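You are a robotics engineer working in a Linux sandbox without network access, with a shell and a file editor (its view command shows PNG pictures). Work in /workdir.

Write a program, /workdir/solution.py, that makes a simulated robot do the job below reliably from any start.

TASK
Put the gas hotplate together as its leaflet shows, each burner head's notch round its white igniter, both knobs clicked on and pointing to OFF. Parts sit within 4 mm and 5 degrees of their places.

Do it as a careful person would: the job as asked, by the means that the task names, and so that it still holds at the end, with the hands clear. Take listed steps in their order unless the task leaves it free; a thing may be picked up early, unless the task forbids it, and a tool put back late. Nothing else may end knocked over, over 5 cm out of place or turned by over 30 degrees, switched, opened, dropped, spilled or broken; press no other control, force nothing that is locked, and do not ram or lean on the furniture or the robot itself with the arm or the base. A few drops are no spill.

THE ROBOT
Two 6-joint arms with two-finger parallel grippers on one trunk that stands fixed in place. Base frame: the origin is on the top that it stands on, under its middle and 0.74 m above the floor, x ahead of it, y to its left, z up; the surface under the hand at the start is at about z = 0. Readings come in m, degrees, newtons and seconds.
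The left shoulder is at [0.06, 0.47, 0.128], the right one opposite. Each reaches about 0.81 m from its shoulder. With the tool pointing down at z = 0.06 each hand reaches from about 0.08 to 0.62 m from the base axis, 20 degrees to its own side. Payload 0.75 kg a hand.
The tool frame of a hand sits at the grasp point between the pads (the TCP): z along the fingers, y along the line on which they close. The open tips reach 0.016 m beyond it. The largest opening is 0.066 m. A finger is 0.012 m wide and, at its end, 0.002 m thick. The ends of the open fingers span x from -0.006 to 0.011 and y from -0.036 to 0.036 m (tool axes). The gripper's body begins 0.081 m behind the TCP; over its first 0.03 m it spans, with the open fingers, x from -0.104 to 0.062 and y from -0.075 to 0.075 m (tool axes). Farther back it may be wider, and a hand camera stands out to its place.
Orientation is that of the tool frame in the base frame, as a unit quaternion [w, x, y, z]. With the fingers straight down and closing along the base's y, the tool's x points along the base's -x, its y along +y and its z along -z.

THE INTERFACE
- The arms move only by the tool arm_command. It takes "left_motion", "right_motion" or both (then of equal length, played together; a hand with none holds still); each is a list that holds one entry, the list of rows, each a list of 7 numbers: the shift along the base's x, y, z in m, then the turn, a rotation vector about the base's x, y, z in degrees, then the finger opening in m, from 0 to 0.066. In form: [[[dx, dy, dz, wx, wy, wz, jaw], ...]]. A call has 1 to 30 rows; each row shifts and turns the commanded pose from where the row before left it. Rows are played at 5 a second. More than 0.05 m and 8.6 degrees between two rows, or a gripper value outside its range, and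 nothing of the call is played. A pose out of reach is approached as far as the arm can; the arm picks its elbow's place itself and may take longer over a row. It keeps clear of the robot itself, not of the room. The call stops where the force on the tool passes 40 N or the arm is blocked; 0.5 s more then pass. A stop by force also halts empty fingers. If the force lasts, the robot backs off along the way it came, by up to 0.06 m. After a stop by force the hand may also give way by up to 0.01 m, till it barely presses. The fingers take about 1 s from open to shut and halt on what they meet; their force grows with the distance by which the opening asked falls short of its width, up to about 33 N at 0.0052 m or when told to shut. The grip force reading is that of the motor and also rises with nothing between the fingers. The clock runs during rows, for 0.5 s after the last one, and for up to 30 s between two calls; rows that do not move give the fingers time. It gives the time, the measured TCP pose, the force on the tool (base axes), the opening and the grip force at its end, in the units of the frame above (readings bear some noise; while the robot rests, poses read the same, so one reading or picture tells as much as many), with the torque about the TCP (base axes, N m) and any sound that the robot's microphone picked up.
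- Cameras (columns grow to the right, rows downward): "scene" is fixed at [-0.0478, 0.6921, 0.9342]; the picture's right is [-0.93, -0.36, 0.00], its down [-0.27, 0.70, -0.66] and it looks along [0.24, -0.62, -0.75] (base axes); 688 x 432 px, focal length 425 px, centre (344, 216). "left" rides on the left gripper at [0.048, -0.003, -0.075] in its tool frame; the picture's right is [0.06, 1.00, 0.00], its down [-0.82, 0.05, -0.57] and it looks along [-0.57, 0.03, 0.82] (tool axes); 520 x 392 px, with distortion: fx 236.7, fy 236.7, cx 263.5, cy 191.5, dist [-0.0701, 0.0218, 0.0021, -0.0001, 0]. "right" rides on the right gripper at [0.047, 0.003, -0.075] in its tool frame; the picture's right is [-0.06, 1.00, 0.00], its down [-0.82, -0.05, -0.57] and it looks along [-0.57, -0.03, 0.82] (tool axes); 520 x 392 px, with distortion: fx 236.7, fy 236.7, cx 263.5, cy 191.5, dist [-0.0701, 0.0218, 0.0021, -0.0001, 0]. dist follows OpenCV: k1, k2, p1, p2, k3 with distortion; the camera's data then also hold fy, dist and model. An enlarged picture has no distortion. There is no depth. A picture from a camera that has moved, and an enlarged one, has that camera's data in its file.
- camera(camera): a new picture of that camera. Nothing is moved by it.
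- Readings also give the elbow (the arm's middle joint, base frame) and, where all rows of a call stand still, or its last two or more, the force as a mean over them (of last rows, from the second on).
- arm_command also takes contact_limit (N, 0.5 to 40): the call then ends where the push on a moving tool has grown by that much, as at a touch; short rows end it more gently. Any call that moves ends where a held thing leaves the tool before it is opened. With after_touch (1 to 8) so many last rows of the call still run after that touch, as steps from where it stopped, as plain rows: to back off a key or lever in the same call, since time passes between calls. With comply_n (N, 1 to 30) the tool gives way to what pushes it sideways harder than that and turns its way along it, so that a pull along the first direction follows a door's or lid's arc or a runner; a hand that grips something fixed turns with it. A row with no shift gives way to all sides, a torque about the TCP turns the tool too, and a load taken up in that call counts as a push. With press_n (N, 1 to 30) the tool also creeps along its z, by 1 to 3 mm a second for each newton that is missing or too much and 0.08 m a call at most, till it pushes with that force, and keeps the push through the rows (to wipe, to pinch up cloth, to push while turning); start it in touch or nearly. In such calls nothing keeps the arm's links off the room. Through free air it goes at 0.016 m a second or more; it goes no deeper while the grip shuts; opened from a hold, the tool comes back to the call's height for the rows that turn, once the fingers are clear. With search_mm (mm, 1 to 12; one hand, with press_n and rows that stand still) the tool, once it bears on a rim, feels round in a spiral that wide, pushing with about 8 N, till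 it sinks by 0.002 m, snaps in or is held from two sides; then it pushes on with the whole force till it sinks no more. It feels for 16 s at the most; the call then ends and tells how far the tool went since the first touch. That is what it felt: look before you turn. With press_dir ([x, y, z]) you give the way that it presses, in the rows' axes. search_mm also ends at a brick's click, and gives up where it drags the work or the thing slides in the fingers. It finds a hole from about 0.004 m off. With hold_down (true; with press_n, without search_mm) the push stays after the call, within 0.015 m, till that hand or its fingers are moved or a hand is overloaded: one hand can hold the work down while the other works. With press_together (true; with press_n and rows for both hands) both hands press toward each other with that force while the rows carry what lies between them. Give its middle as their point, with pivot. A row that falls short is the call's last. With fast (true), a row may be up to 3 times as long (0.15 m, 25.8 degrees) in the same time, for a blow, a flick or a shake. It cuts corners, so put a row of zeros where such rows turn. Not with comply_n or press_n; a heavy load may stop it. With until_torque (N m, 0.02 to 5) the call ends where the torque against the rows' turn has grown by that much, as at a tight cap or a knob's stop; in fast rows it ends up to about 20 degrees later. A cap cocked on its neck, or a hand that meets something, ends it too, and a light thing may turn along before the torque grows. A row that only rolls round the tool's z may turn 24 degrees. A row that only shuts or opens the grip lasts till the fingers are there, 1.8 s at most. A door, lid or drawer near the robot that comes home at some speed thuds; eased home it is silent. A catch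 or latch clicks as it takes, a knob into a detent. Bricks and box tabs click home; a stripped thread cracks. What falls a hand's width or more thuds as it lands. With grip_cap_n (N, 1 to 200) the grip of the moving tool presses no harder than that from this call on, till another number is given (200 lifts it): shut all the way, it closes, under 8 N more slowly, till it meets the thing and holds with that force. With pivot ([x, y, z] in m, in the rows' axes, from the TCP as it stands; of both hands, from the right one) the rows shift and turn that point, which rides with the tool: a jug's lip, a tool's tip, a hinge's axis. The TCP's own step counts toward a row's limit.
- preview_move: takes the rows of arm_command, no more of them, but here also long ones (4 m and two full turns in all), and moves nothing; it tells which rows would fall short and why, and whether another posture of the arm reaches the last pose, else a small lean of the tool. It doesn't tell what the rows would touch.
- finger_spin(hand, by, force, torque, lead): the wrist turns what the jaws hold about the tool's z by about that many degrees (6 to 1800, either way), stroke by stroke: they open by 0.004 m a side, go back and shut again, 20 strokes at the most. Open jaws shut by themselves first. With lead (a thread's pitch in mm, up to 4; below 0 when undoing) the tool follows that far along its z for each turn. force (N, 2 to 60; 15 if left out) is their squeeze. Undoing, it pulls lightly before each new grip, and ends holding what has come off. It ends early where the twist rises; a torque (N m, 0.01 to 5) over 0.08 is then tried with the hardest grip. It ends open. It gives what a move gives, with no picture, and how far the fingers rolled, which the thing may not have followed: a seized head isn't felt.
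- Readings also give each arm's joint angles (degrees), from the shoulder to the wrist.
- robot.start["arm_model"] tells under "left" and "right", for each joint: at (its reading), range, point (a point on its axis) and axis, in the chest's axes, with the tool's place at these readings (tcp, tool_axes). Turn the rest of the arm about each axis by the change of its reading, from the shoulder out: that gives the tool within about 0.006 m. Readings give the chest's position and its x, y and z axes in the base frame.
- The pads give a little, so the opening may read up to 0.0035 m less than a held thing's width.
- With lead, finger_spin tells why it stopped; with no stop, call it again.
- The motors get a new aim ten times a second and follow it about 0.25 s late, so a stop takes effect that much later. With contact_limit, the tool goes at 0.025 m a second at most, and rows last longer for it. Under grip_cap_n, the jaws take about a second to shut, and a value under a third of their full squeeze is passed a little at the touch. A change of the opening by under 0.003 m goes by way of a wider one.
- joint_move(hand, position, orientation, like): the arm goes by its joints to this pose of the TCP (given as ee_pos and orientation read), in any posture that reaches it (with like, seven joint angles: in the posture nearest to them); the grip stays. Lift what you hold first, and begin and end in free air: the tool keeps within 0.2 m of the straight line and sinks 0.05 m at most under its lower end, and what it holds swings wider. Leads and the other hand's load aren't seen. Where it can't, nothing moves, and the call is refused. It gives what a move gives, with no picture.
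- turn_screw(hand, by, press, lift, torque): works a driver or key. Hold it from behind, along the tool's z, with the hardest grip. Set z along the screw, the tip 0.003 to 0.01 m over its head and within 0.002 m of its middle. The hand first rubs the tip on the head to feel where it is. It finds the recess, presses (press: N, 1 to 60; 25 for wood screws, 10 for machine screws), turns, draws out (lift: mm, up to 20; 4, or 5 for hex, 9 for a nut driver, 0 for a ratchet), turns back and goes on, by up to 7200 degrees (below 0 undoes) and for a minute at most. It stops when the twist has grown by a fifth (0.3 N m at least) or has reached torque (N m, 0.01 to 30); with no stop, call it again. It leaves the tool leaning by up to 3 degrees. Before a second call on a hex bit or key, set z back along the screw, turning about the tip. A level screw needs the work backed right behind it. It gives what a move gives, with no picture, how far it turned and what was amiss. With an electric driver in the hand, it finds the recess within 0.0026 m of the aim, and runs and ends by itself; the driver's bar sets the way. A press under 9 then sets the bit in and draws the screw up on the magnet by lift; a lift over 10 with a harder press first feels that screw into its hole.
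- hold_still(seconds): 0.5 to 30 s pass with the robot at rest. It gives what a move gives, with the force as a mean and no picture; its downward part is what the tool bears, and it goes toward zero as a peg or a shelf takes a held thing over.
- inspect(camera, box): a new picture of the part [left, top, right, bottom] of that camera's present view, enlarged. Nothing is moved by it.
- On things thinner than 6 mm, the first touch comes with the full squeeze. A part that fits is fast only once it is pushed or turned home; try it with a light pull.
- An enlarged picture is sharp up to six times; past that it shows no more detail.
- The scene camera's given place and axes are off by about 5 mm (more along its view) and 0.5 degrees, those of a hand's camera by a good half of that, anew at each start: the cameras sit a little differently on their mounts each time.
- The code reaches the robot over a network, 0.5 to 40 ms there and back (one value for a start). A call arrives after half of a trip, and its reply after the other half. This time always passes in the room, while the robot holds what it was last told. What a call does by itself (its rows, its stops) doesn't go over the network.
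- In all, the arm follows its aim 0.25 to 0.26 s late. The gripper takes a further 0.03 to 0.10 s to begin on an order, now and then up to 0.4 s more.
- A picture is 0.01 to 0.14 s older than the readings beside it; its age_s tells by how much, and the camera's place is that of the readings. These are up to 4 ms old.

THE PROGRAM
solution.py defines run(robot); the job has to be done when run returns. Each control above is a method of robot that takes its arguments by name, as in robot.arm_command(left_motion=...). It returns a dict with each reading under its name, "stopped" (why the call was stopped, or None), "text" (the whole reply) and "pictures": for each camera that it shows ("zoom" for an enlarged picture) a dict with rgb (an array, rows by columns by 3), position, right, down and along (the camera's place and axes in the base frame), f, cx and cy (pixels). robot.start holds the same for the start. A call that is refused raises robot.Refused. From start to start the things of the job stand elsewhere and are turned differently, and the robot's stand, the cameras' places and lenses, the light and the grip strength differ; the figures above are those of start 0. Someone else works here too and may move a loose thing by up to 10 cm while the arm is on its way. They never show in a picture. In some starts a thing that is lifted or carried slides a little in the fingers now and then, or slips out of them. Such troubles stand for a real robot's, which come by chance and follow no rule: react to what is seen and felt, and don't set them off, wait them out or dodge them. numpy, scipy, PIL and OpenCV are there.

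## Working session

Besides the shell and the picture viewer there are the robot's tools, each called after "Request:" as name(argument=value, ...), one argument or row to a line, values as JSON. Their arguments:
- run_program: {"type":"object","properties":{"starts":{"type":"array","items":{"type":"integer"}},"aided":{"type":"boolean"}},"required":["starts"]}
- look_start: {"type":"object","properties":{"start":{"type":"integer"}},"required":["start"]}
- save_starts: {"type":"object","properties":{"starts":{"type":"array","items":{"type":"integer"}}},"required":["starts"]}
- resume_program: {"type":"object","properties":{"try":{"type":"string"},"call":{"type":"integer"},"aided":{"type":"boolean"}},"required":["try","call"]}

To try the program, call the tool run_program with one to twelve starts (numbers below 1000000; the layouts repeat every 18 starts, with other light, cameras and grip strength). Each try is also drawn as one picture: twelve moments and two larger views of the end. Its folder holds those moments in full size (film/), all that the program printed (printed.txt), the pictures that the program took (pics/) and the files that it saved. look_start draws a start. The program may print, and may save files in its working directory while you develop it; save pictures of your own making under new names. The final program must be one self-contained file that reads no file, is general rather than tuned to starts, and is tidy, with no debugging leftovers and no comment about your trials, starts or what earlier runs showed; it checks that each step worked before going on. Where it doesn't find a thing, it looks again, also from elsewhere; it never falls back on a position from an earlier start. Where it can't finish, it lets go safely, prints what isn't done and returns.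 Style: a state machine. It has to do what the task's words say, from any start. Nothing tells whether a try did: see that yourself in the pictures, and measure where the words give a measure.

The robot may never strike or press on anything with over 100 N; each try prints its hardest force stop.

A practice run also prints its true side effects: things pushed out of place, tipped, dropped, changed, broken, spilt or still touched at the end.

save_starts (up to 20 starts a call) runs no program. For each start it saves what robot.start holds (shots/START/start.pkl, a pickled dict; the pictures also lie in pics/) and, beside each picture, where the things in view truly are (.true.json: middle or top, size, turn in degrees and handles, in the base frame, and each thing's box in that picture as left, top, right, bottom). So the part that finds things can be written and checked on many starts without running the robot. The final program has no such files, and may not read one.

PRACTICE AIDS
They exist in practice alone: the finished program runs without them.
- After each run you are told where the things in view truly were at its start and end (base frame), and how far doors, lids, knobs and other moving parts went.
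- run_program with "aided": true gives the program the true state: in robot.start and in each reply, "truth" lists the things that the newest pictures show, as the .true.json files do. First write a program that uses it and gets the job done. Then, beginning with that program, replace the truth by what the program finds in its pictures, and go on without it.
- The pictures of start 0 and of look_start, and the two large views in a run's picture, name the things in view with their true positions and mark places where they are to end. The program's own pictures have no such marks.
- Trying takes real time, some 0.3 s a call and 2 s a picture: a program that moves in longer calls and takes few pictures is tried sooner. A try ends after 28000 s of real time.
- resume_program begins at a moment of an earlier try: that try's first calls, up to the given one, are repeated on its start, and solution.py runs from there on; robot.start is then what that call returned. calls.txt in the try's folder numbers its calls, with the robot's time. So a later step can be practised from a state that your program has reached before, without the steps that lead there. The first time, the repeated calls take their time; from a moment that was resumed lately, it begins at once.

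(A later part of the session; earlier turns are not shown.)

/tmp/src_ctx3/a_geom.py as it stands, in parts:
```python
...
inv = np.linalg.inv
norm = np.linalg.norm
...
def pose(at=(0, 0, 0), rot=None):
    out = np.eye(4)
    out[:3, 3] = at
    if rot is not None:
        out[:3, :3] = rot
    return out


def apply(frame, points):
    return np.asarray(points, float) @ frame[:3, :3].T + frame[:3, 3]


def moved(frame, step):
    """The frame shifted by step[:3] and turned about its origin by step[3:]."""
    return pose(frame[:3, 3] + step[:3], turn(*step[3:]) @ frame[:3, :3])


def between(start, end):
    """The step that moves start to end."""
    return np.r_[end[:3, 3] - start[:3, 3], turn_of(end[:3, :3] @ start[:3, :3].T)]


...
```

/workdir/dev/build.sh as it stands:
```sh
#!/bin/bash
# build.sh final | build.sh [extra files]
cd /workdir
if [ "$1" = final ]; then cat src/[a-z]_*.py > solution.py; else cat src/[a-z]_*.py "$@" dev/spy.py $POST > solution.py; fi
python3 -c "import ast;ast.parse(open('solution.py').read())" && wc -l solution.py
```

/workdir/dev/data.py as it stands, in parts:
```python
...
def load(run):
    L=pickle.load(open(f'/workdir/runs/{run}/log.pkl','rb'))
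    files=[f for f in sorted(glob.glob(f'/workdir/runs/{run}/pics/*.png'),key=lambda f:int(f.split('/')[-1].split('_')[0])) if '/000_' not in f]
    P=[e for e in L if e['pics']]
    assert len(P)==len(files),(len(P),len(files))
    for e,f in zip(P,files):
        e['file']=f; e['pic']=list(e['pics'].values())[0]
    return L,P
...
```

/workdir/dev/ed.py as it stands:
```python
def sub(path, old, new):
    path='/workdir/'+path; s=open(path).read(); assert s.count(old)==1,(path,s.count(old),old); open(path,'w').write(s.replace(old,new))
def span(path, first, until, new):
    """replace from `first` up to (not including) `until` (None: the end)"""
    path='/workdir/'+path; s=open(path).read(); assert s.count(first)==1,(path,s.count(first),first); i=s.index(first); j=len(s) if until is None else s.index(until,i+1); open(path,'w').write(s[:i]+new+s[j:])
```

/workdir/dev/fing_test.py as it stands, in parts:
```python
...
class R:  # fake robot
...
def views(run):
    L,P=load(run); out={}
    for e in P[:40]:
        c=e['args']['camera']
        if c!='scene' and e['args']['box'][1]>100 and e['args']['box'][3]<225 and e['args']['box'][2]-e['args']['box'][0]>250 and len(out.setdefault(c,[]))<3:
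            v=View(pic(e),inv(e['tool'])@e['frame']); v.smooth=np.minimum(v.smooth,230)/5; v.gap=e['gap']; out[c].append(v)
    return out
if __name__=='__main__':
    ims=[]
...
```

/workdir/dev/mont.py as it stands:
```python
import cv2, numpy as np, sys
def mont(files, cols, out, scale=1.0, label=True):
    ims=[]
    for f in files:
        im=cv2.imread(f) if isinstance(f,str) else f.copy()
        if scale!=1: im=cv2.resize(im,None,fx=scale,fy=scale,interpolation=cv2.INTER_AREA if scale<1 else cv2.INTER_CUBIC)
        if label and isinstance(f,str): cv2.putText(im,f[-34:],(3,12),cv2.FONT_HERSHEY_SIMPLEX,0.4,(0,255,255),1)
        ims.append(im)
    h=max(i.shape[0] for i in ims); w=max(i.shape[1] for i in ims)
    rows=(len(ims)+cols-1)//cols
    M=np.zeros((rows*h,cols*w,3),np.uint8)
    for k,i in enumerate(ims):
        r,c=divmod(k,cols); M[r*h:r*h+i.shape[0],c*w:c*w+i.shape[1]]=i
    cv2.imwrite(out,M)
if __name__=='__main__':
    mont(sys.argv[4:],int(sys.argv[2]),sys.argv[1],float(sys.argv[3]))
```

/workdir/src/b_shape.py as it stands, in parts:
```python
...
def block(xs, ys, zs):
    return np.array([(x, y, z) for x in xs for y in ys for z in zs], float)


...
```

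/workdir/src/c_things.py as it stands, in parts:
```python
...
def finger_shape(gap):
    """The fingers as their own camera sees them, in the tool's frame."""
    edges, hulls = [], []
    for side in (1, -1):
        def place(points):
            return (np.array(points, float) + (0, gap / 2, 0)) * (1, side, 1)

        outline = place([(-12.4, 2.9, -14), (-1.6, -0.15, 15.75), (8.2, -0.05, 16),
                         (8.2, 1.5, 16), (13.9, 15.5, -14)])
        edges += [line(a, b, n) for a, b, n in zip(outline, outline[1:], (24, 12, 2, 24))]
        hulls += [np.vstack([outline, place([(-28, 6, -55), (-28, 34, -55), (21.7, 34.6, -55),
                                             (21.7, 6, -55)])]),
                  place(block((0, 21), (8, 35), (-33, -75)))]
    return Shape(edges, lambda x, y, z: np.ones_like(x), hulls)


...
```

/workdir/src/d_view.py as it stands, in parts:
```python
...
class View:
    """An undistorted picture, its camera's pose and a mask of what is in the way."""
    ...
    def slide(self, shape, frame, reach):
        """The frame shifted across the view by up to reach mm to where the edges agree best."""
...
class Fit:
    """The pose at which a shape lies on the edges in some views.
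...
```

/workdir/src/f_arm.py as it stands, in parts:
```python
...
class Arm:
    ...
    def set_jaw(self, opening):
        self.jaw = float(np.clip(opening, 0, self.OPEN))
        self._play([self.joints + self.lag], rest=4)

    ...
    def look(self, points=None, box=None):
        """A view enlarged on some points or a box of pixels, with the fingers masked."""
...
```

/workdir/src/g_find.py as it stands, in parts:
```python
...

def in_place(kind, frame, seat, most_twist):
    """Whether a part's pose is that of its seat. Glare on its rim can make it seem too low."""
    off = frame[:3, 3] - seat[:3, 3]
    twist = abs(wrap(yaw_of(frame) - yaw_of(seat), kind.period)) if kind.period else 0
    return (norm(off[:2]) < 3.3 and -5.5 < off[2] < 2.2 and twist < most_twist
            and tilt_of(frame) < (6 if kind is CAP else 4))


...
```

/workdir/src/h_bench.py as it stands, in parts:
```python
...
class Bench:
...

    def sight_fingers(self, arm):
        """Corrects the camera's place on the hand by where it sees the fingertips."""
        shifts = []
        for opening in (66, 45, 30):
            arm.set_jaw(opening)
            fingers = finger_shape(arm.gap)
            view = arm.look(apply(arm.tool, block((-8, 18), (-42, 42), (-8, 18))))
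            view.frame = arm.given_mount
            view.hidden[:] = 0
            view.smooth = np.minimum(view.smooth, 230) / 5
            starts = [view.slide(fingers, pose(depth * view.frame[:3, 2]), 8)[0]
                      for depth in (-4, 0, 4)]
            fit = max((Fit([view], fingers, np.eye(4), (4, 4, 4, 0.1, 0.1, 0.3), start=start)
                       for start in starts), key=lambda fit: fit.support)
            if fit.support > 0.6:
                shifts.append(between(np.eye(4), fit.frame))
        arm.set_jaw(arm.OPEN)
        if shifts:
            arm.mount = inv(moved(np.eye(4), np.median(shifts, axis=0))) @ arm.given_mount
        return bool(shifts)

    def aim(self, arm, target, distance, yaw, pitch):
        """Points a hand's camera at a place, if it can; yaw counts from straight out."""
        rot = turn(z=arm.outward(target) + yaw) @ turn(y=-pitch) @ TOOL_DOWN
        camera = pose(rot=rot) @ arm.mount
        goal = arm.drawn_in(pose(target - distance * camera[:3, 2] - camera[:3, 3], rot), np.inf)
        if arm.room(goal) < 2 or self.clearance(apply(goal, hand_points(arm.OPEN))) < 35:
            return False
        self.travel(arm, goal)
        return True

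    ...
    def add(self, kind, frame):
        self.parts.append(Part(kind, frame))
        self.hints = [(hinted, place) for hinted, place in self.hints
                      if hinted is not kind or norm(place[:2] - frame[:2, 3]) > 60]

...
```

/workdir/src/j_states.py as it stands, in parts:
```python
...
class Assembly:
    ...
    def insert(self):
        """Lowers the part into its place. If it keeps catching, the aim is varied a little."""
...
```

View /workdir/pics/m1.png

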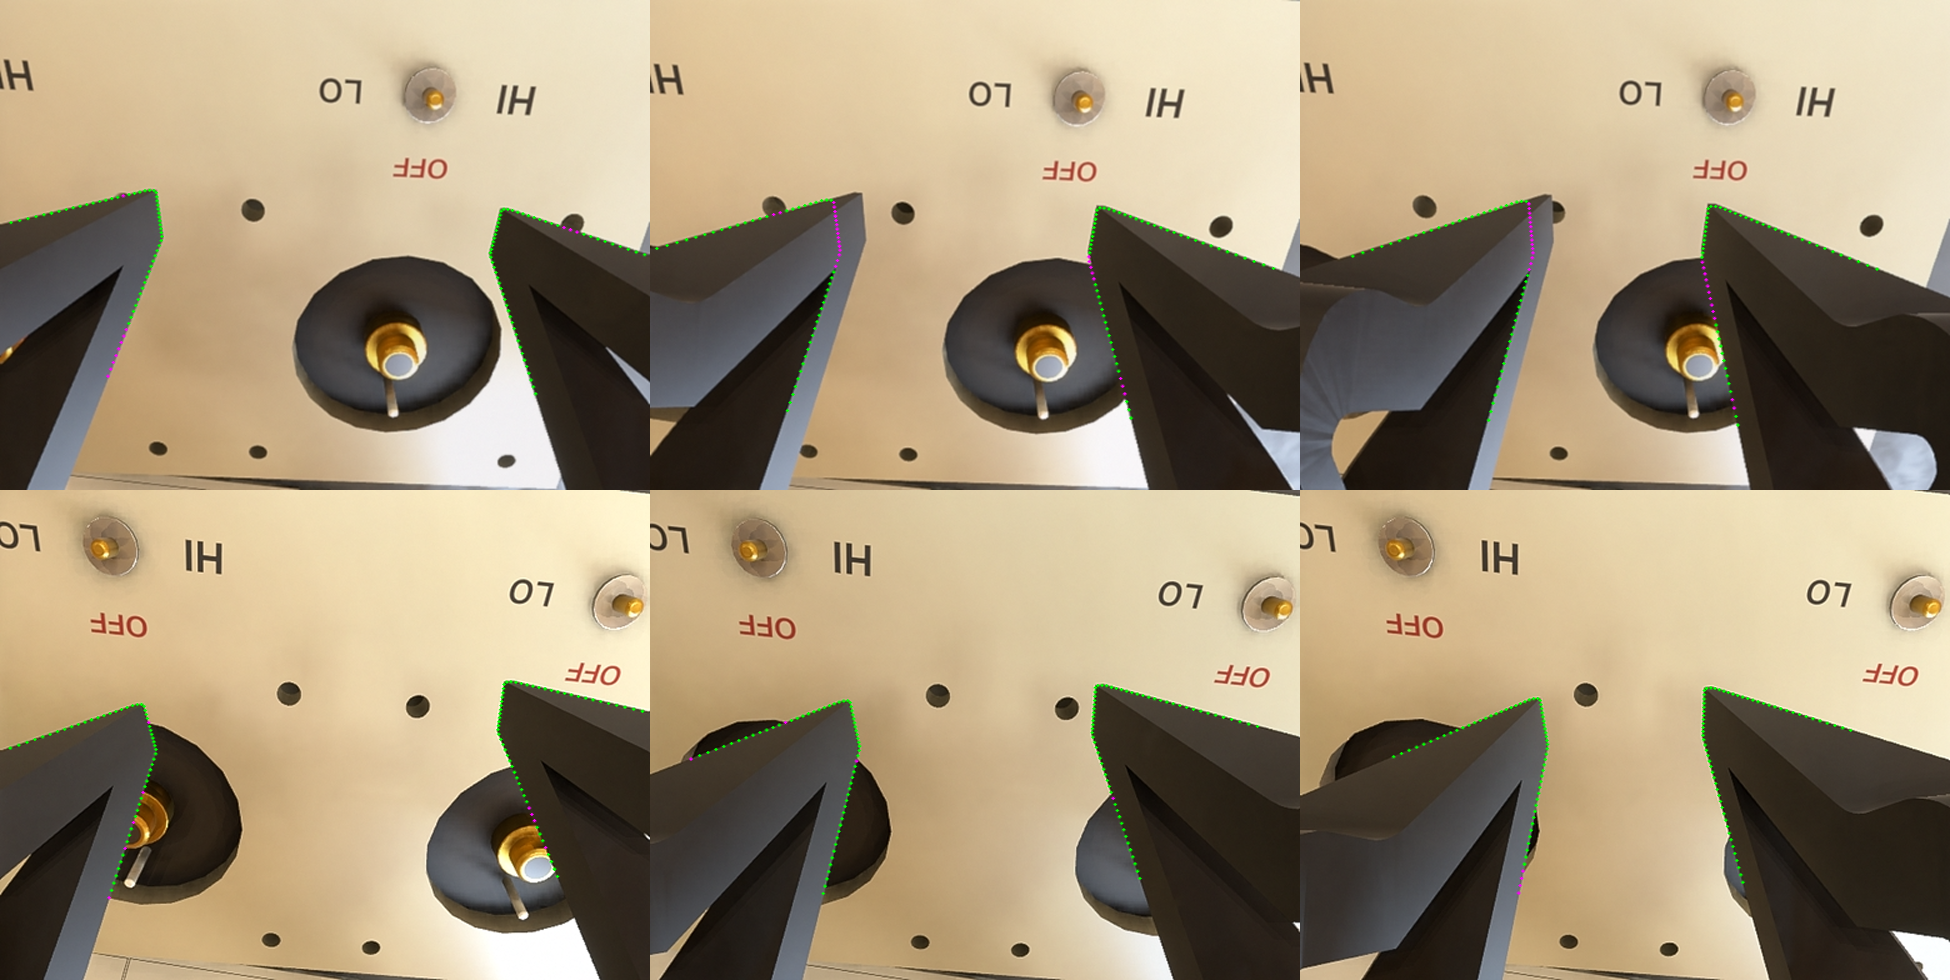

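```bash
cd /workdir/dev; cat > fing2.py <<'E'
"""capture range of the finger fit under extra mount errors"""
from fing_test import *
import time
def new(V):
    S=[(v,finger_shape(v.gap)) for v in V]
    def fits_from(start):
        return [Fit([v],f,np.eye(4),(5,5,5,.1,.1,.3),start=start) for v,f in S]
    v,f=S[0]
    starts=[v.slide(f,pose(d*v.frame[:3,2]),13)[0] for d in range(-15,16,3)]
    best=max(map(fits_from,starts),key=lambda F:sum(x.support for x in F))
    return best
def old(V):
    out=[]
    for v in V:
        f=finger_shape(v.gap)
        out.append(max((Fit([v],f,np.eye(4),(4,4,4,.1,.1,.3),start=v.slide(f,pose(d*v.frame[:3,2]),8)[0]) for d in(-4,0,4)),key=lambda f:f.support))
    return out
if __name__=='__main__':
    seen=set(); D={}
    for d in sorted(glob.glob('/workdir/runs/0*_start*/log.pkl'),reverse=True):
        run=d.split('/')[-2]; s=run.split('start')[1]
        if s in seen or int(run[:3])<6: continue
        try: W=views(run)
        except Exception as e: print(run,repr(e)[:60]); continue
        seen.add(s)
        for side,V in W.items():
            if len(V)==3 and [round(v.gap/5) for v in V]==[13,9,6]: D[run,side]=[(dict(rgb=v.rgb,f=v.f,cx=v.centre[0]+.5,cy=v.centre[1]+.5),v.frame,v.gap) for v in V]
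    pickle.dump(D,open('/tmp/fing_all.pkl','wb')); print(len(D))
    for k,E in D.items():
        V=[]
        for p,F,g in E:
            v=View(p,F); v.smooth=np.minimum(v.smooth,230)/5; v.gap=g; V.append(v)
        o,n=old(V),new(V)
        so=np.array([f.frame[:3,3] for f in o]); sn=np.array([f.frame[:3,3] for f in n])
        d=norm(np.median(so,0)-np.median(sn,0)); sp=norm(sn-np.median(sn,0),axis=1).max(); sup=[round(f.support,2) for f in n]
        if d>.3 or sp>1.2 or min(sup)<.8: print(k,'old-new',d.round(1),'spread',sp.round(1),sup,np.median(sn,0).round(1))
E
time python3 fing2.py
```

```text
124
('027_start211', 'left') old-new 0.0 spread 11.2 [0.9, 0.8, 0.78] [ 1.6 -1.5 -4.6]
('025_start104', 'left') old-new 0.3 spread 11.0 [0.99, 0.91, 0.73] [ 2.2  1.1 -3.5]
('024_start144', 'left') old-new 0.0 spread 0.4 [0.79, 0.9, 0.72] [-3.5 -0.6  4.5]
('024_start141', 'left') old-new 0.0 spread 1.9 [0.94, 0.98, 1.0] [ 0.8 -0.1 -1.5]
('022_start126', 'right') old-new 0.0 spread 1.6 [0.97, 0.99, 0.98] [-0.8 -2.7 -0.7]
('022_start124', 'left') old-new 0.0 spread 1.8 [0.92, 0.95, 0.86] [-2.1 -1.9  1.2]
('021_start114', 'left') old-new 0.0 spread 14.5 [0.93, 0.81, 0.73] [-4.3 -2.3  2.7]
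('021_start110', 'left') old-new 0.0 spread 2.0 [0.92, 1.0, 0.98] [-4.  -0.   4.1]
('021_start100', 'left') old-new 0.0 spread 14.9 [0.92, 0.75, 0.78] [-0.9 -3.4 -5.5]
('020_start39', 'right') old-new 0.0 spread 1.7 [0.96, 0.98, 0.99] [-2.5  3.7 -4.7]
('020_start37', 'right') old-new 0.0 spread 1.4 [0.96, 0.98, 0.98] [ 0.  -3.1 -5.4]
('018_start36', 'left') old-new 0.0 spread 2.9 [0.91, 0.95, 0.97] [ 2.5  0.3 -3. ]
('017_start34', 'left') old-new 0.0 spread 13.3 [0.98, 0.85, 0.8] [ 2.8 -0.9 -0. ]
('017_start33', 'left') old-new 0.0 spread 1.7 [0.94, 0.97, 0.98] [ 0.2  1.4 -0.6]
('017_start33', 'right') old-new 0.0 spread 1.3 [0.98, 0.98, 0.99] [-0.6  3.3 -0.1]
('015_start12', 'left') old-new 0.0 spread 1.4 [0.96, 0.99, 0.83] [ 1.5 -1.7 -1. ]
('015_start11', 'left') old-new 0.0 spread 1.5 [0.91, 0.9, 0.83] [-1.7  0.2 -1.6]
('007_start2', 'right') old-new 0.0 spread 1.4 [0.96, 0.97, 1.0] [-1.1  0.4 -0.8]
real	0m56.616s
user	0m55.369s
sys	0m0.700s
```

```bash
cd /workdir/dev; cat > fing3.py <<'E'
from fing_test import *
D=pickle.load(open('/tmp/fing_all.pkl','rb'))
def mk(E,sat,div,off=np.eye(4)):
    V=[]
    for p,F,g in E:
        v=View(p,off@F); v.smooth=np.minimum(v.smooth,sat)/div; v.gap=g; V.append(v)
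    return V
def new(V,slack):
    S=[(v,finger_shape(v.gap)) for v in V]
    starts=[v.slide(f,pose(d*v.frame[:3,2]),13)[0] for v,f in S[:2] for d in range(-15,16,3)]
    A=[[Fit([v],f,np.eye(4),(5,5,5,.1,.1,.3),slack,start=s) for v,f in S] for s in starts]
    A.sort(key=lambda F:-sum(x.support for x in F))
    med=lambda F:np.median([f.frame[:3,3] for f in F],0)
    sec=next((F for F in A if norm(med(F)-med(A[0]))>2.5),None)
    return A[0],sec and np.mean([f.support for f in sec])
if __name__=='__main__':
  sat,div,slack=map(float,sys.argv[1:4]); R=[]; M={}
  for k,E in D.items():
    n,sec=new(mk(E,sat,div),slack)
    sn=np.array([f.frame[:3,3] for f in n]); sp=norm(sn-np.median(sn,0),axis=1).max(); sup=[round(f.support,2) for f in n]
    R.append((sp,min(sup),np.mean(sup),np.mean(sup)-sec)); M[k]=np.median([between(np.eye(4),f.frame) for f in n],0)
    if sp>2 or min(sup)<.8 or R[-1][3]<.06: print(k,'spread',sp.round(1),sup,'second',round(sec,2),np.median(sn,0).round(1))
  print(sys.argv[1:],'spread/minsup/meansup/margin pct 0,5,50,95,100\n',np.percentile(R,[0,5,50,95,100],axis=0).T)
  pickle.dump(M,open('/tmp/fm_%s_%s_%s.pkl'%tuple(sys.argv[1:4]),'wb'))
E
(python3 fing3.py 230 5 0.6 > /tmp/a1 &  python3 fing3.py 999 1 0.6 > /tmp/a2; wait; python3 fing3.py 999 5 0.6 > /tmp/a3 &  python3 fing3.py 999 2.5 0.6 > /tmp/a4; wait); cat /tmp/a[1-4]
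```

```text
('027_start211', 'left') spread 0.8 [0.9, 0.74, 0.65] second 0.57 [-1.9  0.6  5.8]
('025_start104', 'left') spread 1.0 [0.99, 0.91, 0.69] second 0.72 [ 2.1  1.1 -3.3]
('024_start144', 'left') spread 0.4 [0.79, 0.9, 0.72] second 0.77 [-3.5 -0.6  4.5]
('021_start114', 'left') spread 1.2 [0.94, 0.81, 0.72] second 0.68 [-4.3 -2.3  2.7]
('021_start110', 'left') spread 2.0 [0.94, 1.0, 0.99] second 0.85 [-4.  -0.   4.1]
('021_start100', 'left') spread 0.5 [0.92, 0.75, 0.63] second 0.68 [-1.  -3.4 -5.5]
('020_start8', 'left') spread 0.4 [0.95, 0.95, 0.92] second 0.89 [ 3.2 -2.  -1.8]
('018_start36', 'left') spread 2.4 [0.94, 0.97, 0.97] second 0.81 [ 2.4  0.4 -2.6]
['999', '1', '0.6'] spread/minsup/meansup/margin pct 0,5,50,95,100
 [[0.04 0.13 0.45 1.08 2.39]
 [0.91 0.94 0.96 0.98 0.99]
 [0.94 0.96 0.98 0.99 1.  ]
 [0.07 0.08 0.12 0.19 0.43]]
('024_start144', 'left') spread 0.5 [0.81, 0.9, 0.72] second 0.78 [-3.6 -0.6  5. ]
('020_start8', 'left') spread 0.4 [0.96, 0.95, 0.92] second 0.89 [ 3.2 -2.  -1.8]
('024_start144', 'left') spread 0.5 [0.92, 0.9, 0.87] second 0.85 [-3.6 -0.6  5. ]
('018_start36', 'left') spread 2.4 [0.93, 0.97, 0.97] second 0.81 [ 2.4  0.4 -2.6]
['999', '2.5', '0.6'] spread/minsup/meansup/margin pct 0,5,50,95,100
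 [[0.04 0.14 0.45 1.08 2.37]
 [0.85 0.92 0.96 0.98 0.99]
 [0.9  0.95 0.97 0.99 1.  ]
 [0.05 0.08 0.11 0.18 0.44]]Traceback (most recent call last):
  File "/workdir/dev/fing3.py", line 21, in <module>
    R.append((sp,min(sup),np.mean(sup),np.mean(sup)-sec)); M[k]=np.median([between(np.eye(4),f.frame) for f in n],0)
                                       ~~~~~~~~~~~~^~~~
TypeError: unsupported operand type(s) for -: 'float' and 'NoneType'
Traceback (most recent call last):
  File "/workdir/dev/fing3.py", line 21, in <module>
    R.append((sp,min(sup),np.mean(sup),np.mean(sup)-sec)); M[k]=np.median([between(np.eye(4),f.frame) for f in n],0)
                                       ~~~~~~~~~~~~^~~~
TypeError: unsupported operand type(s) for -: 'float' and 'NoneType'
```

```bash
cd /workdir/dev; cat > fing4.py <<'E'
from fing3 import *
from fing2 import old
M=pickle.load(open('/tmp/fm_999_1_0.6.pkl','rb')); B=[]
for k,E in D.items():
    o=np.median([between(np.eye(4),f.frame) for f in old(mk(E,230,5))],0)
    B.append(M[k]-o)
    if norm(B[-1])>.5: print(k,B[-1])
B=np.array([b for b in B if norm(b)<3]); print(B.mean(0),B.std(0))
A=np.array(list(M.values())); print('mount errors',A.mean(0),A.std(0),np.abs(A).max(0))
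ax=D[k][0][1][:3,:3]; print('in camera axes',(A[:,:3]@ax).std(0),np.abs(A[:,:3]@ax).max(0))
E
python3 fing4.py
```

```text
('027_start211', 'left') [-3.67  2.14 11.07  0.01  0.02  1.46]
('027_start211', 'right') [-0.11 -0.03  0.5   0.01  0.01 -0.07]
('025_start148', 'left') [-0.09  0.03  0.56  0.02  0.01 -0.02]
('025_start147', 'left') [-0.13  0.03  0.76  0.01 -0.   -0.05]
('025_start146', 'left') [-0.08  0.04  0.6   0.01  0.01 -0.01]
('025_start122', 'right') [-0.14 -0.08  0.55 -0.03  0.01 -0.14]
('025_start104', 'left') [-0.28  0.09  1.22  0.03  0.03  0.  ]
('024_start144', 'left') [-0.11  0.02  0.55 -0.    0.01 -0.01]
('024_start141', 'left') [-0.09  0.02  0.5   0.01 -0.01 -0.02]
('023_start140', 'left') [-0.1   0.04  0.55 -0.    0.   -0.02]
('023_start140', 'right') [-0.05 -0.06  0.54 -0.02  0.02 -0.07]
('022_start128', 'right') [-0.16 -0.05  0.61 -0.03 -0.   -0.06]
('022_start125', 'left') [-0.17  0.03  0.66  0.02  0.01 -0.01]
('022_start120', 'left') [-0.11  0.05  0.62  0.02  0.02  0.01]
('021_start113', 'left') [-0.14  0.    0.69 -0.01  0.   -0.05]
('021_start112', 'right') [-0.11 -0.05  0.48  0.01 -0.01 -0.09]
('021_start110', 'left') [-0.09  0.06  0.68  0.03 -0.01 -0.03]
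('021_start110', 'right') [-0.12 -0.06  0.95 -0.01  0.01 -0.07]
('021_start108', 'left') [-0.05  0.08  0.54  0.04  0.01  0.01]
('021_start106', 'right') [-0.11 -0.06  0.54 -0.01  0.   -0.1 ]
('021_start105', 'left') [-0.26  0.06  1.06  0.01 -0.   -0.04]
('021_start102', 'left') [-0.08  0.04  0.56  0.01  0.01 -0.02]
('021_start100', 'left') [-0.11 -0.01  0.62  0.02  0.02 -0.02]
('021_start100', 'right') [-0.12 -0.1   0.62 -0.03  0.01 -0.15]
('020_start62', 'left') [-0.11  0.08  0.64  0.02  0.02 -0.01]
('020_start62', 'right') [-0.12 -0.06  0.58 -0.02  0.01 -0.09]
('020_start37', 'left') [-0.24  0.13  1.17  0.06  0.    0.01]
('018_start48', 'left') [-0.07  0.04  0.57 -0.    0.01 -0.  ]
('018_start45', 'left') [-0.29  0.09  1.13  0.05  0.02 -0.03]
('018_start45', 'right') [-0.15 -0.05  0.68  0.01 -0.01 -0.09]
('018_start36', 'right') [-0.18 -0.04  0.82  0.    0.02 -0.04]
('017_start7', 'left') [-0.1   0.04  0.6  -0.01 -0.   -0.03]
('017_start7', 'right') [-0.06 -0.08  0.53 -0.03 -0.01 -0.07]
('017_start33', 'right') [-0.11 -0.02  0.6  -0.01 -0.01 -0.05]
('017_start32', 'left') [-0.09  0.1   0.62  0.03  0.02 -0.03]
('016_start3', 'right') [-0.21 -0.06  0.75 -0.03 -0.01 -0.04]
('011_start4', 'left') [-0.09  0.04  0.62  0.03  0.   -0.  ]
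('011_start4', 'right') [-0.08 -0.05  0.65 -0.02 -0.01 -0.06]
[-0.06 -0.01  0.41 -0.    0.   -0.04] [0.06 0.04 0.23 0.02 0.01 0.04]
mount errors [ 0.13 -0.15 -0.58  0.01 -0.01  0.02] [2.37 2.04 2.99 0.05 0.06 0.21] [8.01 8.19 7.54 0.14 0.15 0.54]
in camera axes [2.05 1.76 3.38] [8.32 5.35 7.8 ]
```

```bash
cd /workdir/dev; python3 - <<'E'
from ed import *
span('src/h_bench.py','    def sight_fingers(self, arm):','    def aim(self, arm','''    def sight_fingers(self, arm):
        """Corrects the camera's place on the hand by where it sees the fingertips."""
        sights = []
        for opening in (66, 45, 30):
            arm.set_jaw(opening)
            view = arm.look(apply(arm.tool, block((-8, 18), (-42, 42), (-8, 18))))
            view.frame = arm.given_mount
            view.hidden[:] = 0
            sights.append((view, finger_shape(arm.gap)))
        arm.set_jaw(arm.OPEN)
        fingers = measure_fingers(sights)
        if fingers is not None:
            arm.mount = inv(fingers) @ arm.given_mount
        return fingers is not None

''')
sub('src/g_find.py','''def in_place(kind, frame, seat, most_twist):''','''def measure_fingers(sights):
    """The pose of the fingers on which their (view, shape) at several openings agree, or None."""
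    def fits_from(start):
        return [Fit([view], shape, np.eye(4), (5, 5, 5, 0.1, 0.1, 0.3), 0.6, start)
                for view, shape in sights]

    starts = [view.slide(shape, pose(depth * view.frame[:3, 2]), 14)[0]
              for view, shape in sights for depth in range(-15, 16, 3)]
    fits = max(map(fits_from, starts), key=lambda fits: sum(fit.support for fit in fits))
    shifts = np.array([between(np.eye(4), fit.frame) for fit in fits])
    if min(fit.support for fit in fits) < 0.75 or np.ptp(shifts, axis=0).max() > 4:
        return None
    return moved(np.eye(4), np.median(shifts, axis=0))


def in_place(kind, frame, seat, most_twist):''')
sub('src/c_things.py','(-12.4, 2.9, -14), (-1.6, -0.15, 15.75), (8.2, -0.05, 16),','(-12.4, 2.8, -14), (-1.6, -0.25, 15.75), (8.2, -0.15, 16),')
E
cat > fing5.py <<'E'
from fing3 import *
from fing2 import old
rng=np.random.default_rng(int(sys.argv[1])); B=[]; bad=0; Q=[]
for k,E in D.items():
    V=mk(E,999,1); F=measure_fingers([(v,finger_shape(v.gap)) for v in V])
    if F is None: print(k,'none'); continue
    B.append(between(np.eye(4),F)-np.median([between(np.eye(4),f.frame) for f in old(mk(E,230,5))],0))
    for r in range(2):
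        e=E[0][1][:3,:3]@(rng.normal(size=3)*(3.5,3.5,6)); off=pose(e)@inv(F)
        V=mk(E,999,1,off); G=measure_fingers([(v,finger_shape(v.gap)) for v in V])
        if G is None or norm(G[:3,3]-e)>1: print(k,e@E[0][1][:3,:3],None if G is None else G[:3,3]-e)
        else: Q.append(norm(G[:3,3]-e))
B=np.array([b for b in B if norm(b)<3]); print(B.mean(0),B.std(0),np.percentile(Q,[50,95,100]),len(Q))
E
time (python3 fing5.py 1 > /tmp/a1 & python3 fing5.py 2 > /tmp/a2; wait); cat /tmp/a1 /tmp/a2
```

```text
[-0.06 -0.01  0.4  -0.    0.   -0.04] [0.06 0.04 0.23 0.02 0.01 0.04] [0.01 0.03 0.05] 248
[-0.06 -0.01  0.4  -0.    0.   -0.04] [0.06 0.04 0.23 0.02 0.01 0.04] [0.01 0.03 0.05] 248
real	6m2.781s
user	11m49.189s
sys	0m0.391s
```

```bash
cd /workdir; python3 - <<'E'
import glob,sys
sys.path.insert(0,'dev')
from mont import mont
F=[]
for s,sl in ((203,slice(-36,-18)),(207,slice(-18,None))):
    f=sorted(glob.glob(f'runs/026_start{s}/pics/*.png'),key=lambda f:int(f.split('/')[-1].split('_')[0]))[sl]
    F+=[f[i] for i in (0,1,4,12,13,16)]
mont(F,4,'pics/m1.png',0.85)
E
```

```text
(no output)
```

View /workdir/pics/m1.png

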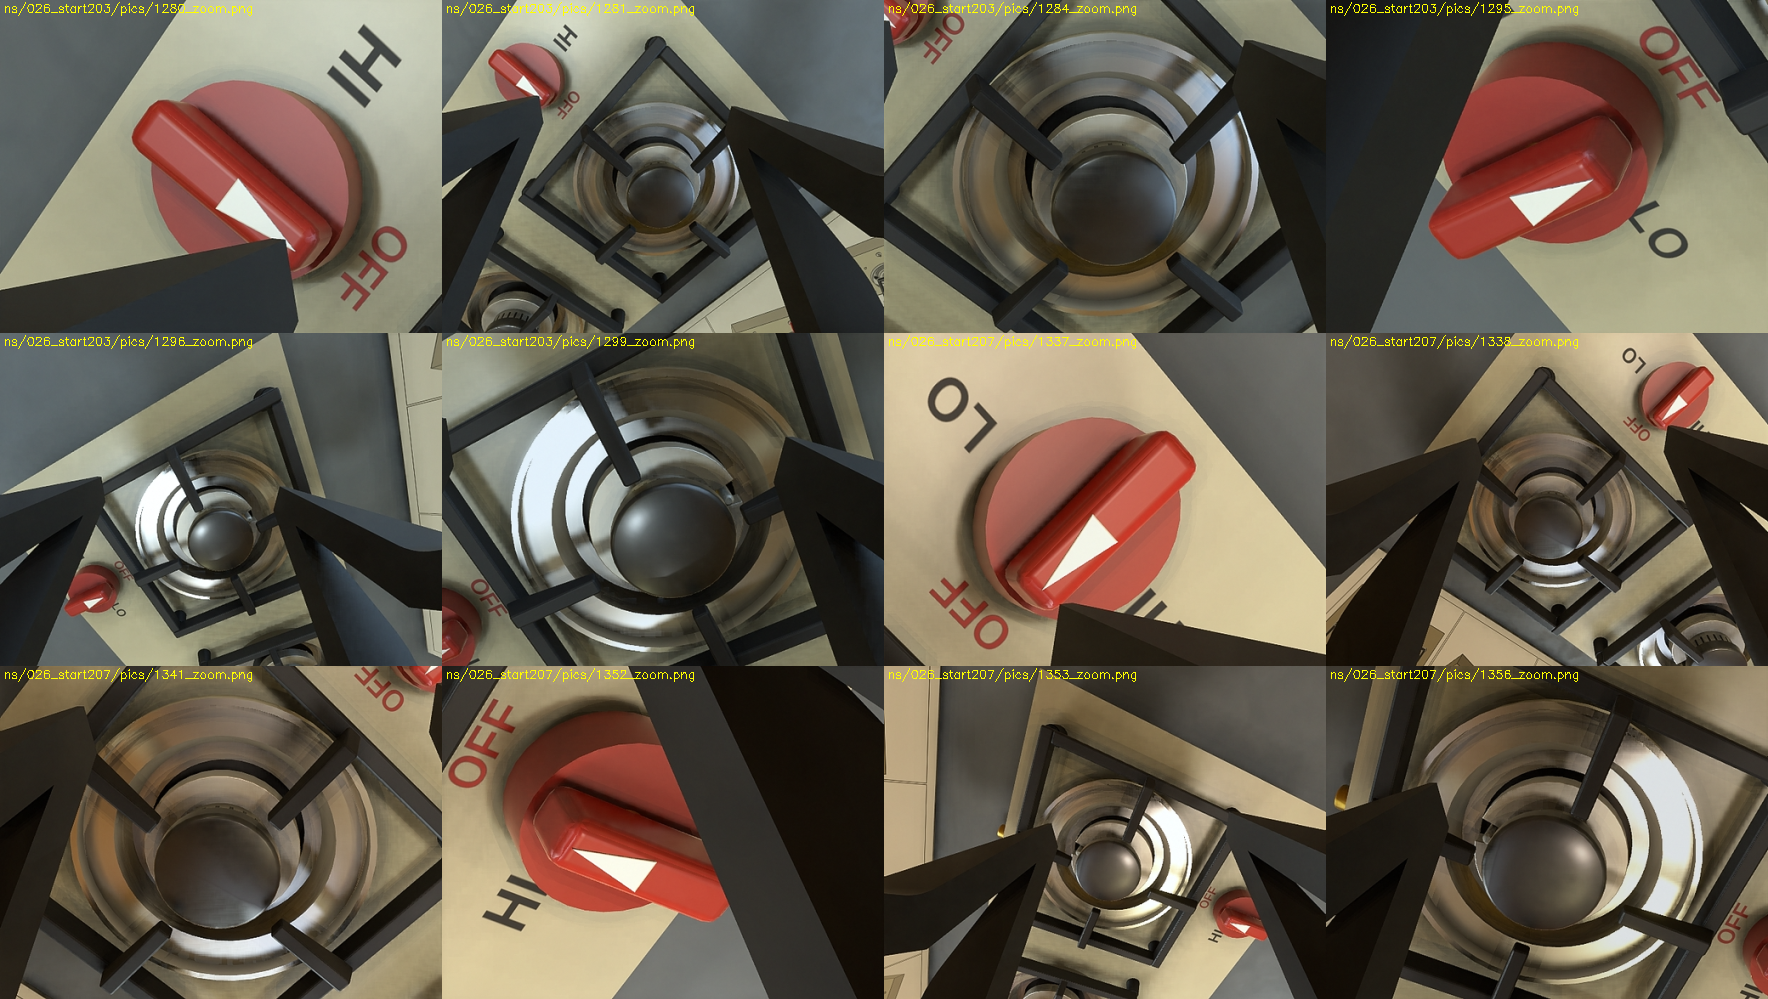

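```bash
cd /workdir; dev/build.sh
```

```text
2237 solution.py
```

Request:
run_program(
  starts=[211,212,213,214,215,216,217,218,219,220,221,222],
  aided=true,
)

```text
start 211: the program ran to its end; ended at 1694 s after 1304 calls; force stops 0; side effects: none; picture: runs/028_start211/film.png
truly, at the start (base frame, m): drip pan middle [0.384, 0.325, 0.01], turned -64.0 degrees; burner head middle [0.242, 0.351, 0.01], turned -129.0 degrees; burner cap middle [0.422, 0.534, 0.008], turned -43.0 degrees; small grate middle [0.469, -0.352, 0.021], turned 6.0 degrees; drip pan middle [0.626, 0.289, 0.01], turned 147.0 degrees; burner head middle [0.332, 0.513, 0.01], turned -176.0 degrees; burner cap middle [0.592, -0.34, 0.008], turned -178.0 degrees; small grate middle [0.233, -0.366, 0.021], turned 80.0 degrees; red knob middle [0.399, -0.47, 0.014], turned 168.0 degrees; red knob middle [0.418, -0.548, 0.014], turned 119.0 degrees; gas hotplate middle [0.348, -0.015, 0.039], turned -90.0 degrees; hotplate leaflet middle [0.61, -0.04, 0.133], turned -96.0 degrees; coffee filter ring middle [0.355, -0.845, 0.013], turned -90.0 degrees
truly, at the end (base frame, m): drip pan middle [0.37, 0.072, 0.063], turned -83.0 degrees; burner head middle [0.37, -0.102, 0.072], turned -91.0 degrees; burner cap middle [0.37, 0.073, 0.084], turned -103.0 degrees; small grate middle [0.369, -0.104, 0.078], turned 0.0 degrees; drip pan middle [0.37, -0.103, 0.063], turned 79.0 degrees; burner head middle [0.37, 0.074, 0.072], turned -91.0 degrees; burner cap middle [0.37, -0.103, 0.084], turned -28.0 degrees; small grate middle [0.369, 0.074, 0.078], turned 0.0 degrees; red knob middle [0.262, 0.073, 0.08], turned -90.0 degrees; red knob middle [0.262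, -0.103, 0.08], turned -90.0 degrees; coffee filter ring middle [0.355, -0.845, 0.013], turned -90.0 degrees; linen tray middle [0.375, 0.87, 0.023], turned 0.0 degrees; coffee basket middle [0.405, -0.965, 0.023], turned -90.0 degrees
                                                                                                                                                                                                                                                                                                                                                                                                                                                                                                                                                                                                                                                                                                                                                                                                                                                                                                                                                                                                                                                                                                                                                                                                                                                                                                                                                                                                                                                                                                                                                                                                                                                                                                                                                                                                                                                                                                                                                                                                                                                                                                                                                                                                                                                   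                                                                                                                                                                                                                                                                                                                                               .

start 212: the program ran to its end; ended at 1579 s after 1232 calls; force stops 0; side effects: none; picture: runs/028_start212/film.png
truly, at the start (base frame, m): drip pan middle [0.401, 0.331, 0.01], turned -84.0 degrees; burner head middle [0.536, 0.392, 0.01], turned -163.0 degrees; burner cap middle [0.061, 0.259, 0.008], turned 165.0 degrees; small grate middle [0.412, -0.277, 0.021], turned -89.0 degrees; drip pan middle [0.251, 0.361, 0.01], turned -104.0 degrees; burner head middle [0.435, 0.464, 0.01], turned 40.0 degrees; burner cap middle [0.541, -0.41, 0.008], turned -39.0 degrees; small grate middle [0.222, -0.303, 0.021], turned -98.0 degrees; red knob middle [0.254, -0.48, 0.014], turned -101.0 degrees; red knob middle [0.435, -0.408, 0.014], turned -46.0 degrees; gas hotplate middle [0.298, 0.035, 0.039], turned -90.0 degrees; hotplate leaflet middle [0.579, 0.022, 0.133], turned -89.0 degrees
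truly, at the end (base frame, m): drip pan middle [0.321, -0.054, 0.063], turned -55.0 degrees; burner head middle [0.32, -0.053, 0.072], turned -91.0 degrees; burner cap middle [0.322, 0.123, 0.084], turned -150.0 degrees; small grate middle [0.319, 0.124, 0.078], turned 0.0 degrees; drip pan middle [0.321, 0.124, 0.063], turned -116.0 degrees; burner head middle [0.32, 0.123, 0.072], turned -90.0 degrees; burner cap middle [0.321, -0.054, 0.084], turned 6.0 degrees; small grate middle [0.319, -0.054, 0.078], turned -90.0 degrees; red knob middle [0.212, -0.053, 0.08], turned -90.0 degrees; red knob middle [0.212, 0.123, 0.08], turned -90.0 degrees; coffee filter ring middle [0.305, -0.795, 0.013], turned -90.0 degrees; coffee basket middle [0.355, -0.915, 0.023], turned -90.0 degrees; linen tray middle [0.325, 0.92, 0.023], turned 0.0 degrees
                                                                                                                                                                                                                                                                                                                                                                                                                                                                                                                                                                                                                                                                                                                                                                                                                                                                                                                                                                                                                                                                                                                                                                                                                                                                                                                                                                                                                                                                                                                                                                                                      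                                                                                                                                                                                                                                                                                                                                                                                                                                                                                                                                                                                                                                                                                                                                                                                                                                                                                                                                                                                            .

start 213: the program ran to its end; ended at 1672 s after 1317 calls; force stops 0; side effects: none; picture: runs/028_start213/film.png
truly, at the start (base frame, m): drip pan middle [0.458, 0.263, 0.01], turned -82.0 degrees; burner head middle [0.536, 0.395, 0.01], turned 40.0 degrees; burner cap middle [0.23, 0.462, 0.008], turned -51.0 degrees; small grate middle [0.535, -0.378, 0.021], turned 168.0 degrees; drip pan middle [0.288, 0.336, 0.01], turned 109.0 degrees; burner head middle [0.431, 0.424, 0.01], turned -57.0 degrees; burner cap middle [0.402, -0.277, 0.008], turned 19.0 degrees; small grate middle [0.231, -0.361, 0.021], turned 12.0 degrees; red knob middle [0.238, -0.495, 0.014], turned 106.0 degrees; red knob middle [0.381, -0.436, 0.014], turned -130.0 degrees; gas hotplate middle [0.349, -0.015, 0.039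], turned -90.0 degrees; hotplate leaflet middle [0.608, -0.057, 0.133], turned -89.0 degrees
truly, at the end (base frame, m): drip pan middle [0.371, -0.102, 0.063], turned -66.0 degrees; burner head middle [0.371, -0.103, 0.072], turned -89.0 degrees; burner cap middle [0.371, 0.074, 0.084], turned -97.0 degrees; small grate middle [0.369, 0.074, 0.078], turned -90.0 degrees; drip pan middle [0.372, 0.073, 0.063], turned 62.0 degrees; burner head middle [0.37, 0.074, 0.072], turned -90.0 degrees; burner cap middle [0.372, -0.103, 0.084], turned -14.0 degrees; small grate middle [0.369, -0.103, 0.078], turned 90.0 degrees; red knob middle [0.262, 0.073, 0.08], turned -90.0 degrees; red knob middle [0.262, -0.103, 0.08], turned -90.0 degrees; coffee filter ring middle [0.355, -0.845, 0.013], turned -90.0 degrees; linen tray middle [0.375, 0.87, 0.023], turned 0.0 degrees; coffee basket middle [0.405, -0.965, 0.023], turned -90.0 degrees
                                                                                                                                                                                                                                                                                                                                                                                                                                                                                                                                                                                                                                                                                                                                                                                                                                                                                                                                                                                                                                                                                                                                                                                                                                                                                                                                                                                                                                                                                                       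                                                                                                                                                                                                                                                                                                                                                                                                                                                                                                                                                                                                                                                                                                                                                                                                                                                                                                                                                                                                                                                                                           .

start 214: the program ran to its end; ended at 2146 s after 1673 calls; force stops 0; side effects: none; picture: runs/028_start214/film.png
truly, at the start (base frame, m): drip pan middle [0.44, 0.385, 0.01], turned 177.0 degrees; burner head middle [0.323, 0.35, 0.01], turned 85.0 degrees; burner cap middle [0.334, 0.512, 0.008], turned -154.0 degrees; small grate middle [0.48, -0.326, 0.021], turned -86.0 degrees; drip pan middle [0.15, 0.305, 0.01], turned -74.0 degrees; burner head middle [0.457, 0.521, 0.01], turned -18.0 degrees; burner cap middle [0.498, -0.452, 0.008], turned -60.0 degrees; small grate middle [0.259, -0.303, 0.021], turned -108.0 degrees; red knob middle [0.373, -0.481, 0.014], turned 75.0 degrees; red knob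 middle [0.573, -0.53, 0.014], turned -46.0 degrees; gas hotplate middle [0.349, -0.015, 0.039], turned -90.0 degrees; hotplate leaflet middle [0.587, 0.071, 0.133], turned -90.0 degrees
truly, at the end (base frame, m): drip pan middle [0.37, -0.101, 0.063], turned 173.0 degrees; burner head middle [0.37, 0.073, 0.072], turned -89.0 degrees; burner cap middle [0.371, 0.072, 0.084], turned 161.0 degrees; small grate middle [0.37, -0.103, 0.078], turned -90.0 degrees; drip pan middle [0.371, 0.074, 0.063], turned -69.0 degrees; burner head middle [0.37, -0.102, 0.072], turned -89.0 degrees; burner cap middle [0.371, -0.101, 0.084], turned 63.0 degrees; small grate middle [0.369, 0.074, 0.078], turned 90.0 degrees; red knob middle [0.262, -0.103, 0.08], turned -90.0 degrees; red knob middle [0.262, 0.073, 0.08], turned -90.0 degrees; coffee filter ring middle [0.355, -0.845, 0.013], turned -90.0 degrees; linen tray middle [0.375, 0.87, 0.023], turned 0.0 degrees; coffee basket middle [0.405, -0.965, 0.023], turned -90.0 degrees
                                                                                                                                                                                                                                                                                                                                                                                                                                                                                                                                                                                                                                                                                                                                                                                                                                                                                                                                                                                                                                                                                                                                                                                                                                                                                                                                                                                                             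                                                                                                                                                                                                                                                                                                                                                                                                                                                                                                                                                                                                                                                                                                                                                                                                                                                                                                                                                                                                                                                                                                                                                                                     .

start 215: the program ran to its end; ended at 1657 s after 1258 calls; force stops 0; side effects: none; picture: runs/028_start215/film.png
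truly, at the start (base frame, m): drip pan middle [0.46, 0.339, 0.01], turned -76.0 degrees; burner head middle [0.666, 0.382, 0.01], turned 69.0 degrees; burner cap middle [0.278, 0.474, 0.008], turned 168.0 degrees; small grate middle [0.496, -0.304, 0.021], turned -160.0 degrees; drip pan middle [0.187, 0.338, 0.01], turned 15.0 degrees; burner head middle [0.367, 0.483, 0.01], turned 111.0 degrees; burner cap middle [0.379, -0.442, 0.008], turned -125.0 degrees; small grate middle [0.153, -0.245, 0.021], turned 3.0 degrees; red knob middle [0.503, -0.116, 0.014], turned -92.0 degrees; red knob middle [0.21, -0.407, 0.014], turned 75.0 degrees; gas hotplate middle [0.348, 0.035, 0.039], turned -90.0 degrees; hotplate leaflet middle [0.643, 0.041, 0.133], turned -89.0 degrees
truly, at the end (base frame, m): drip pan middle [0.371, -0.054, 0.063], turned -26.0 degrees; burner head middle [0.37, -0.053, 0.072], turned -90.0 degrees; burner cap middle [0.37, 0.125, 0.084], turned 124.0 degrees; small grate middle [0.37, 0.122, 0.078], turned 0.0 degrees; drip pan middle [0.371, 0.123, 0.063], turned 4.0 degrees; burner head middle [0.37, 0.124, 0.072], turned -89.0 degrees; burner cap middle [0.371, -0.053, 0.084], turned -64.0 degrees; small grate middle [0.369, -0.054, 0.078], turned 0.0 degrees; red knob middle [0.262, 0.123, 0.08], turned -90.0 degrees; red knob middle [0.262, -0.053, 0.08], turned -90.0 degrees; coffee filter ring middle [0.355, -0.795, 0.013], turned -90.0 degrees; coffee basket middle [0.405, -0.915, 0.023], turned -90.0 degrees; linen tray middle [0.375, 0.92, 0.023], turned 0.0 degrees; pump stem middle [0.285, -0.985, 0.08], turned -90.0 degrees
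                                                                                                                                                                                                                                                                                                                                                                                                                                                                                                                                                                                                                                                                                                                                                                                                                                                                                                                                                                                                                                                                                                                                                                                                                                                                                                                                                                                                                                                                                                                                                                                                                                                                                                                                                                                                                                                                                                                                                                                                                                                                                                                                                                                                                                                                                                                                                                                                                                                                                                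                                                                                                  .

start 216: the program ran to its end; ended at 1660 s after 1280 calls; force stops 0; side effects: none; picture: runs/028_start216/film.png
truly, at the start (base frame, m): drip pan middle [0.322, 0.287, 0.01], turned -104.0 degrees; burner head middle [0.559, 0.274, 0.01], turned 105.0 degrees; burner cap middle [0.224, 0.405, 0.008], turned 44.0 degrees; small grate middle [0.466, -0.318, 0.021], turned -85.0 degrees; drip pan middle [0.073, 0.15, 0.01], turned 154.0 degrees; burner head middle [0.432, 0.439, 0.01], turned 114.0 degrees; burner cap middle [0.512, -0.448, 0.008], turned -166.0 degrees; small grate middle [0.213, -0.3, 0.021], turned -103.0 degrees; red knob middle [0.189, -0.445, 0.014], turned -50.0 degrees; red knob middle [0.334, -0.464, 0.014], turned -134.0 degrees; gas hotplate middle [0.348, -0.015, 0.039], turned -90.0 degrees; hotplate leaflet middle [0.642, -0.011, 0.133], turned -93.0 degrees
truly, at the end (base frame, m): drip pan middle [0.37, 0.071, 0.063], turned -108.0 degrees; burner head middle [0.37, -0.103, 0.072], turned -92.0 degrees; burner cap middle [0.37, 0.072, 0.084], turned 13.0 degrees; small grate middle [0.369, 0.074, 0.078], turned -90.0 degrees; drip pan middle [0.368, -0.102, 0.063], turned -172.0 degrees; burner head middle [0.37, 0.073, 0.072], turned -90.0 degrees; burner cap middle [0.371, -0.102, 0.084], turned -63.0 degrees; small grate middle [0.369, -0.102, 0.078], turned -90.0 degrees; red knob middle [0.262, 0.073, 0.08], turned -90.0 degrees; red knob middle [0.262, -0.103, 0.08], turned -90.0 degrees; coffee filter ring middle [0.355, -0.845, 0.013], turned -90.0 degrees; coffee basket middle [0.405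, -0.965, 0.023], turned -90.0 degrees
                                                                                                                                                                                                                                                                                                                                                                                                                                                                                                                                                                                                                                                                                                                                                                                                                                                                                                                                                                                                                                                                                                                                                                                                                                                                                                                                                                                                                                                                                                                                                                                                                                                                                                                                                                                                                                                                                                                                                                                                                                                                                                                                                                                                                                                                                                                                                                                                                                                         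                                                                                                                                         .

start 217: the program ran to its end; ended at 1668 s after 1293 calls; force stops 0; side effects: none; picture: runs/028_start217/film.png
truly, at the start (base frame, m): drip pan middle [0.353, 0.302, 0.01], turned -95.0 degrees; burner head middle [0.589, 0.374, 0.01], turned 69.0 degrees; burner cap middle [0.393, 0.465, 0.008], turned -163.0 degrees; small grate middle [0.415, -0.302, 0.021], turned -105.0 degrees; drip pan middle [0.085, 0.225, 0.01], turned -148.0 degrees; burner head middle [0.193, 0.447, 0.01], turned 179.0 degrees; burner cap middle [0.52, -0.456, 0.008], turned -92.0 degrees; small grate middle [0.081, -0.244, 0.021], turned -2.0 degrees; red knob middle [0.256, -0.409, 0.014], turned 8.0 degrees; red knob middle [0.362, -0.561, 0.014], turned -179.0 degrees; gas hotplate middle [0.349, -0.015, 0.039], turned -90.0 degrees; hotplate leaflet middle [0.644, -0.049, 0.133], turned -92.0 degrees
truly, at the end (base frame, m): drip pan middle [0.37, 0.072, 0.063], turned -109.0 degrees; burner head middle [0.37, 0.073, 0.072], turned -90.0 degrees; burner cap middle [0.371, 0.072, 0.084], turned 152.0 degrees; small grate middle [0.369, 0.074, 0.078], turned -90.0 degrees; drip pan middle [0.369, -0.101, 0.063], turned -79.0 degrees; burner head middle [0.371, -0.103, 0.072], turned -90.0 degrees; burner cap middle [0.372, -0.103, 0.084], turned -46.0 degrees; small grate middle [0.369, -0.103, 0.078], turned 0.0 degrees; red knob middle [0.262, 0.073, 0.08], turned -90.0 degrees; red knob middle [0.262, -0.103, 0.08], turned -90.0 degrees; coffee filter ring middle [0.355, -0.845, 0.013], turned -90.0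 degrees; linen tray middle [0.375, 0.87, 0.023], turned 0.0 degrees; coffee basket middle [0.405, -0.965, 0.023], turned -90.0 degrees
                                                                                                                                                                                                                                                                                                                                                                                                                                                                                                                                                                                                                                                                                                                                                                                                                                                                                                                                                                                                                                                                                                                                                                                                                                                                                                                                                                                                                                                                                                                                                                                                                                                                                                                                                                                                                                                                                                                                                                                                                                                                                                                                                                                                                                                                                                                                                        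                                                                                                                                                                                                                                          .

start 218: the program ran to its end; ended at 1694 s after 1284 calls; force stops 0; side effects: none; picture: runs/028_start218/film.png
truly, at the start (base frame, m): drip pan middle [0.342, 0.437, 0.01], turned -6.0 degrees; burner head middle [0.43, 0.286, 0.01], turned -104.0 degrees; burner cap middle [0.331, 0.241, 0.008], turned 166.0 degrees; small grate middle [0.613, -0.37, 0.021], turned -62.0 degrees; drip pan middle [0.135, 0.175, 0.01], turned -97.0 degrees; burner head middle [0.188, 0.493, 0.01], turned -5.0 degrees; burner cap middle [0.209, -0.384, 0.008], turned 162.0 degrees; small grate middle [0.335, -0.314, 0.021], turned -88.0 degrees; red knob middle [0.429, -0.536, 0.014], turned -87.0 degrees; red knob middle [0.194, -0.24, 0.014], turned 130.0 degrees; gas hotplate middle [0.348, -0.015, 0.039], turned -90.0 degrees; hotplate leaflet middle [0.586, 0.006, 0.133], turned -90.0 degrees
truly, at the end (base frame, m): drip pan middle [0.37, -0.103, 0.063], turned -11.0 degrees; burner head middle [0.37, 0.074, 0.072], turned -90.0 degrees; burner cap middle [0.37, 0.074, 0.084], turned -178.0 degrees; small grate middle [0.369, 0.074, 0.078], turned -90.0 degrees; drip pan middle [0.371, 0.072, 0.063], turned -86.0 degrees; burner head middle [0.37, -0.103, 0.072], turned -91.0 degrees; burner cap middle [0.37, -0.102, 0.084], turned 178.0 degrees; small grate middle [0.369, -0.103, 0.078], turned -90.0 degrees; red knob middle [0.262, -0.103, 0.08], turned -90.0 degrees; red knob middle [0.262, 0.073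, 0.08], turned -90.0 degrees; coffee filter ring middle [0.355, -0.845, 0.013], turned -90.0 degrees; linen tray middle [0.375, 0.87, 0.023], turned 0.0 degrees; coffee basket middle [0.405, -0.965, 0.023], turned -90.0 degrees
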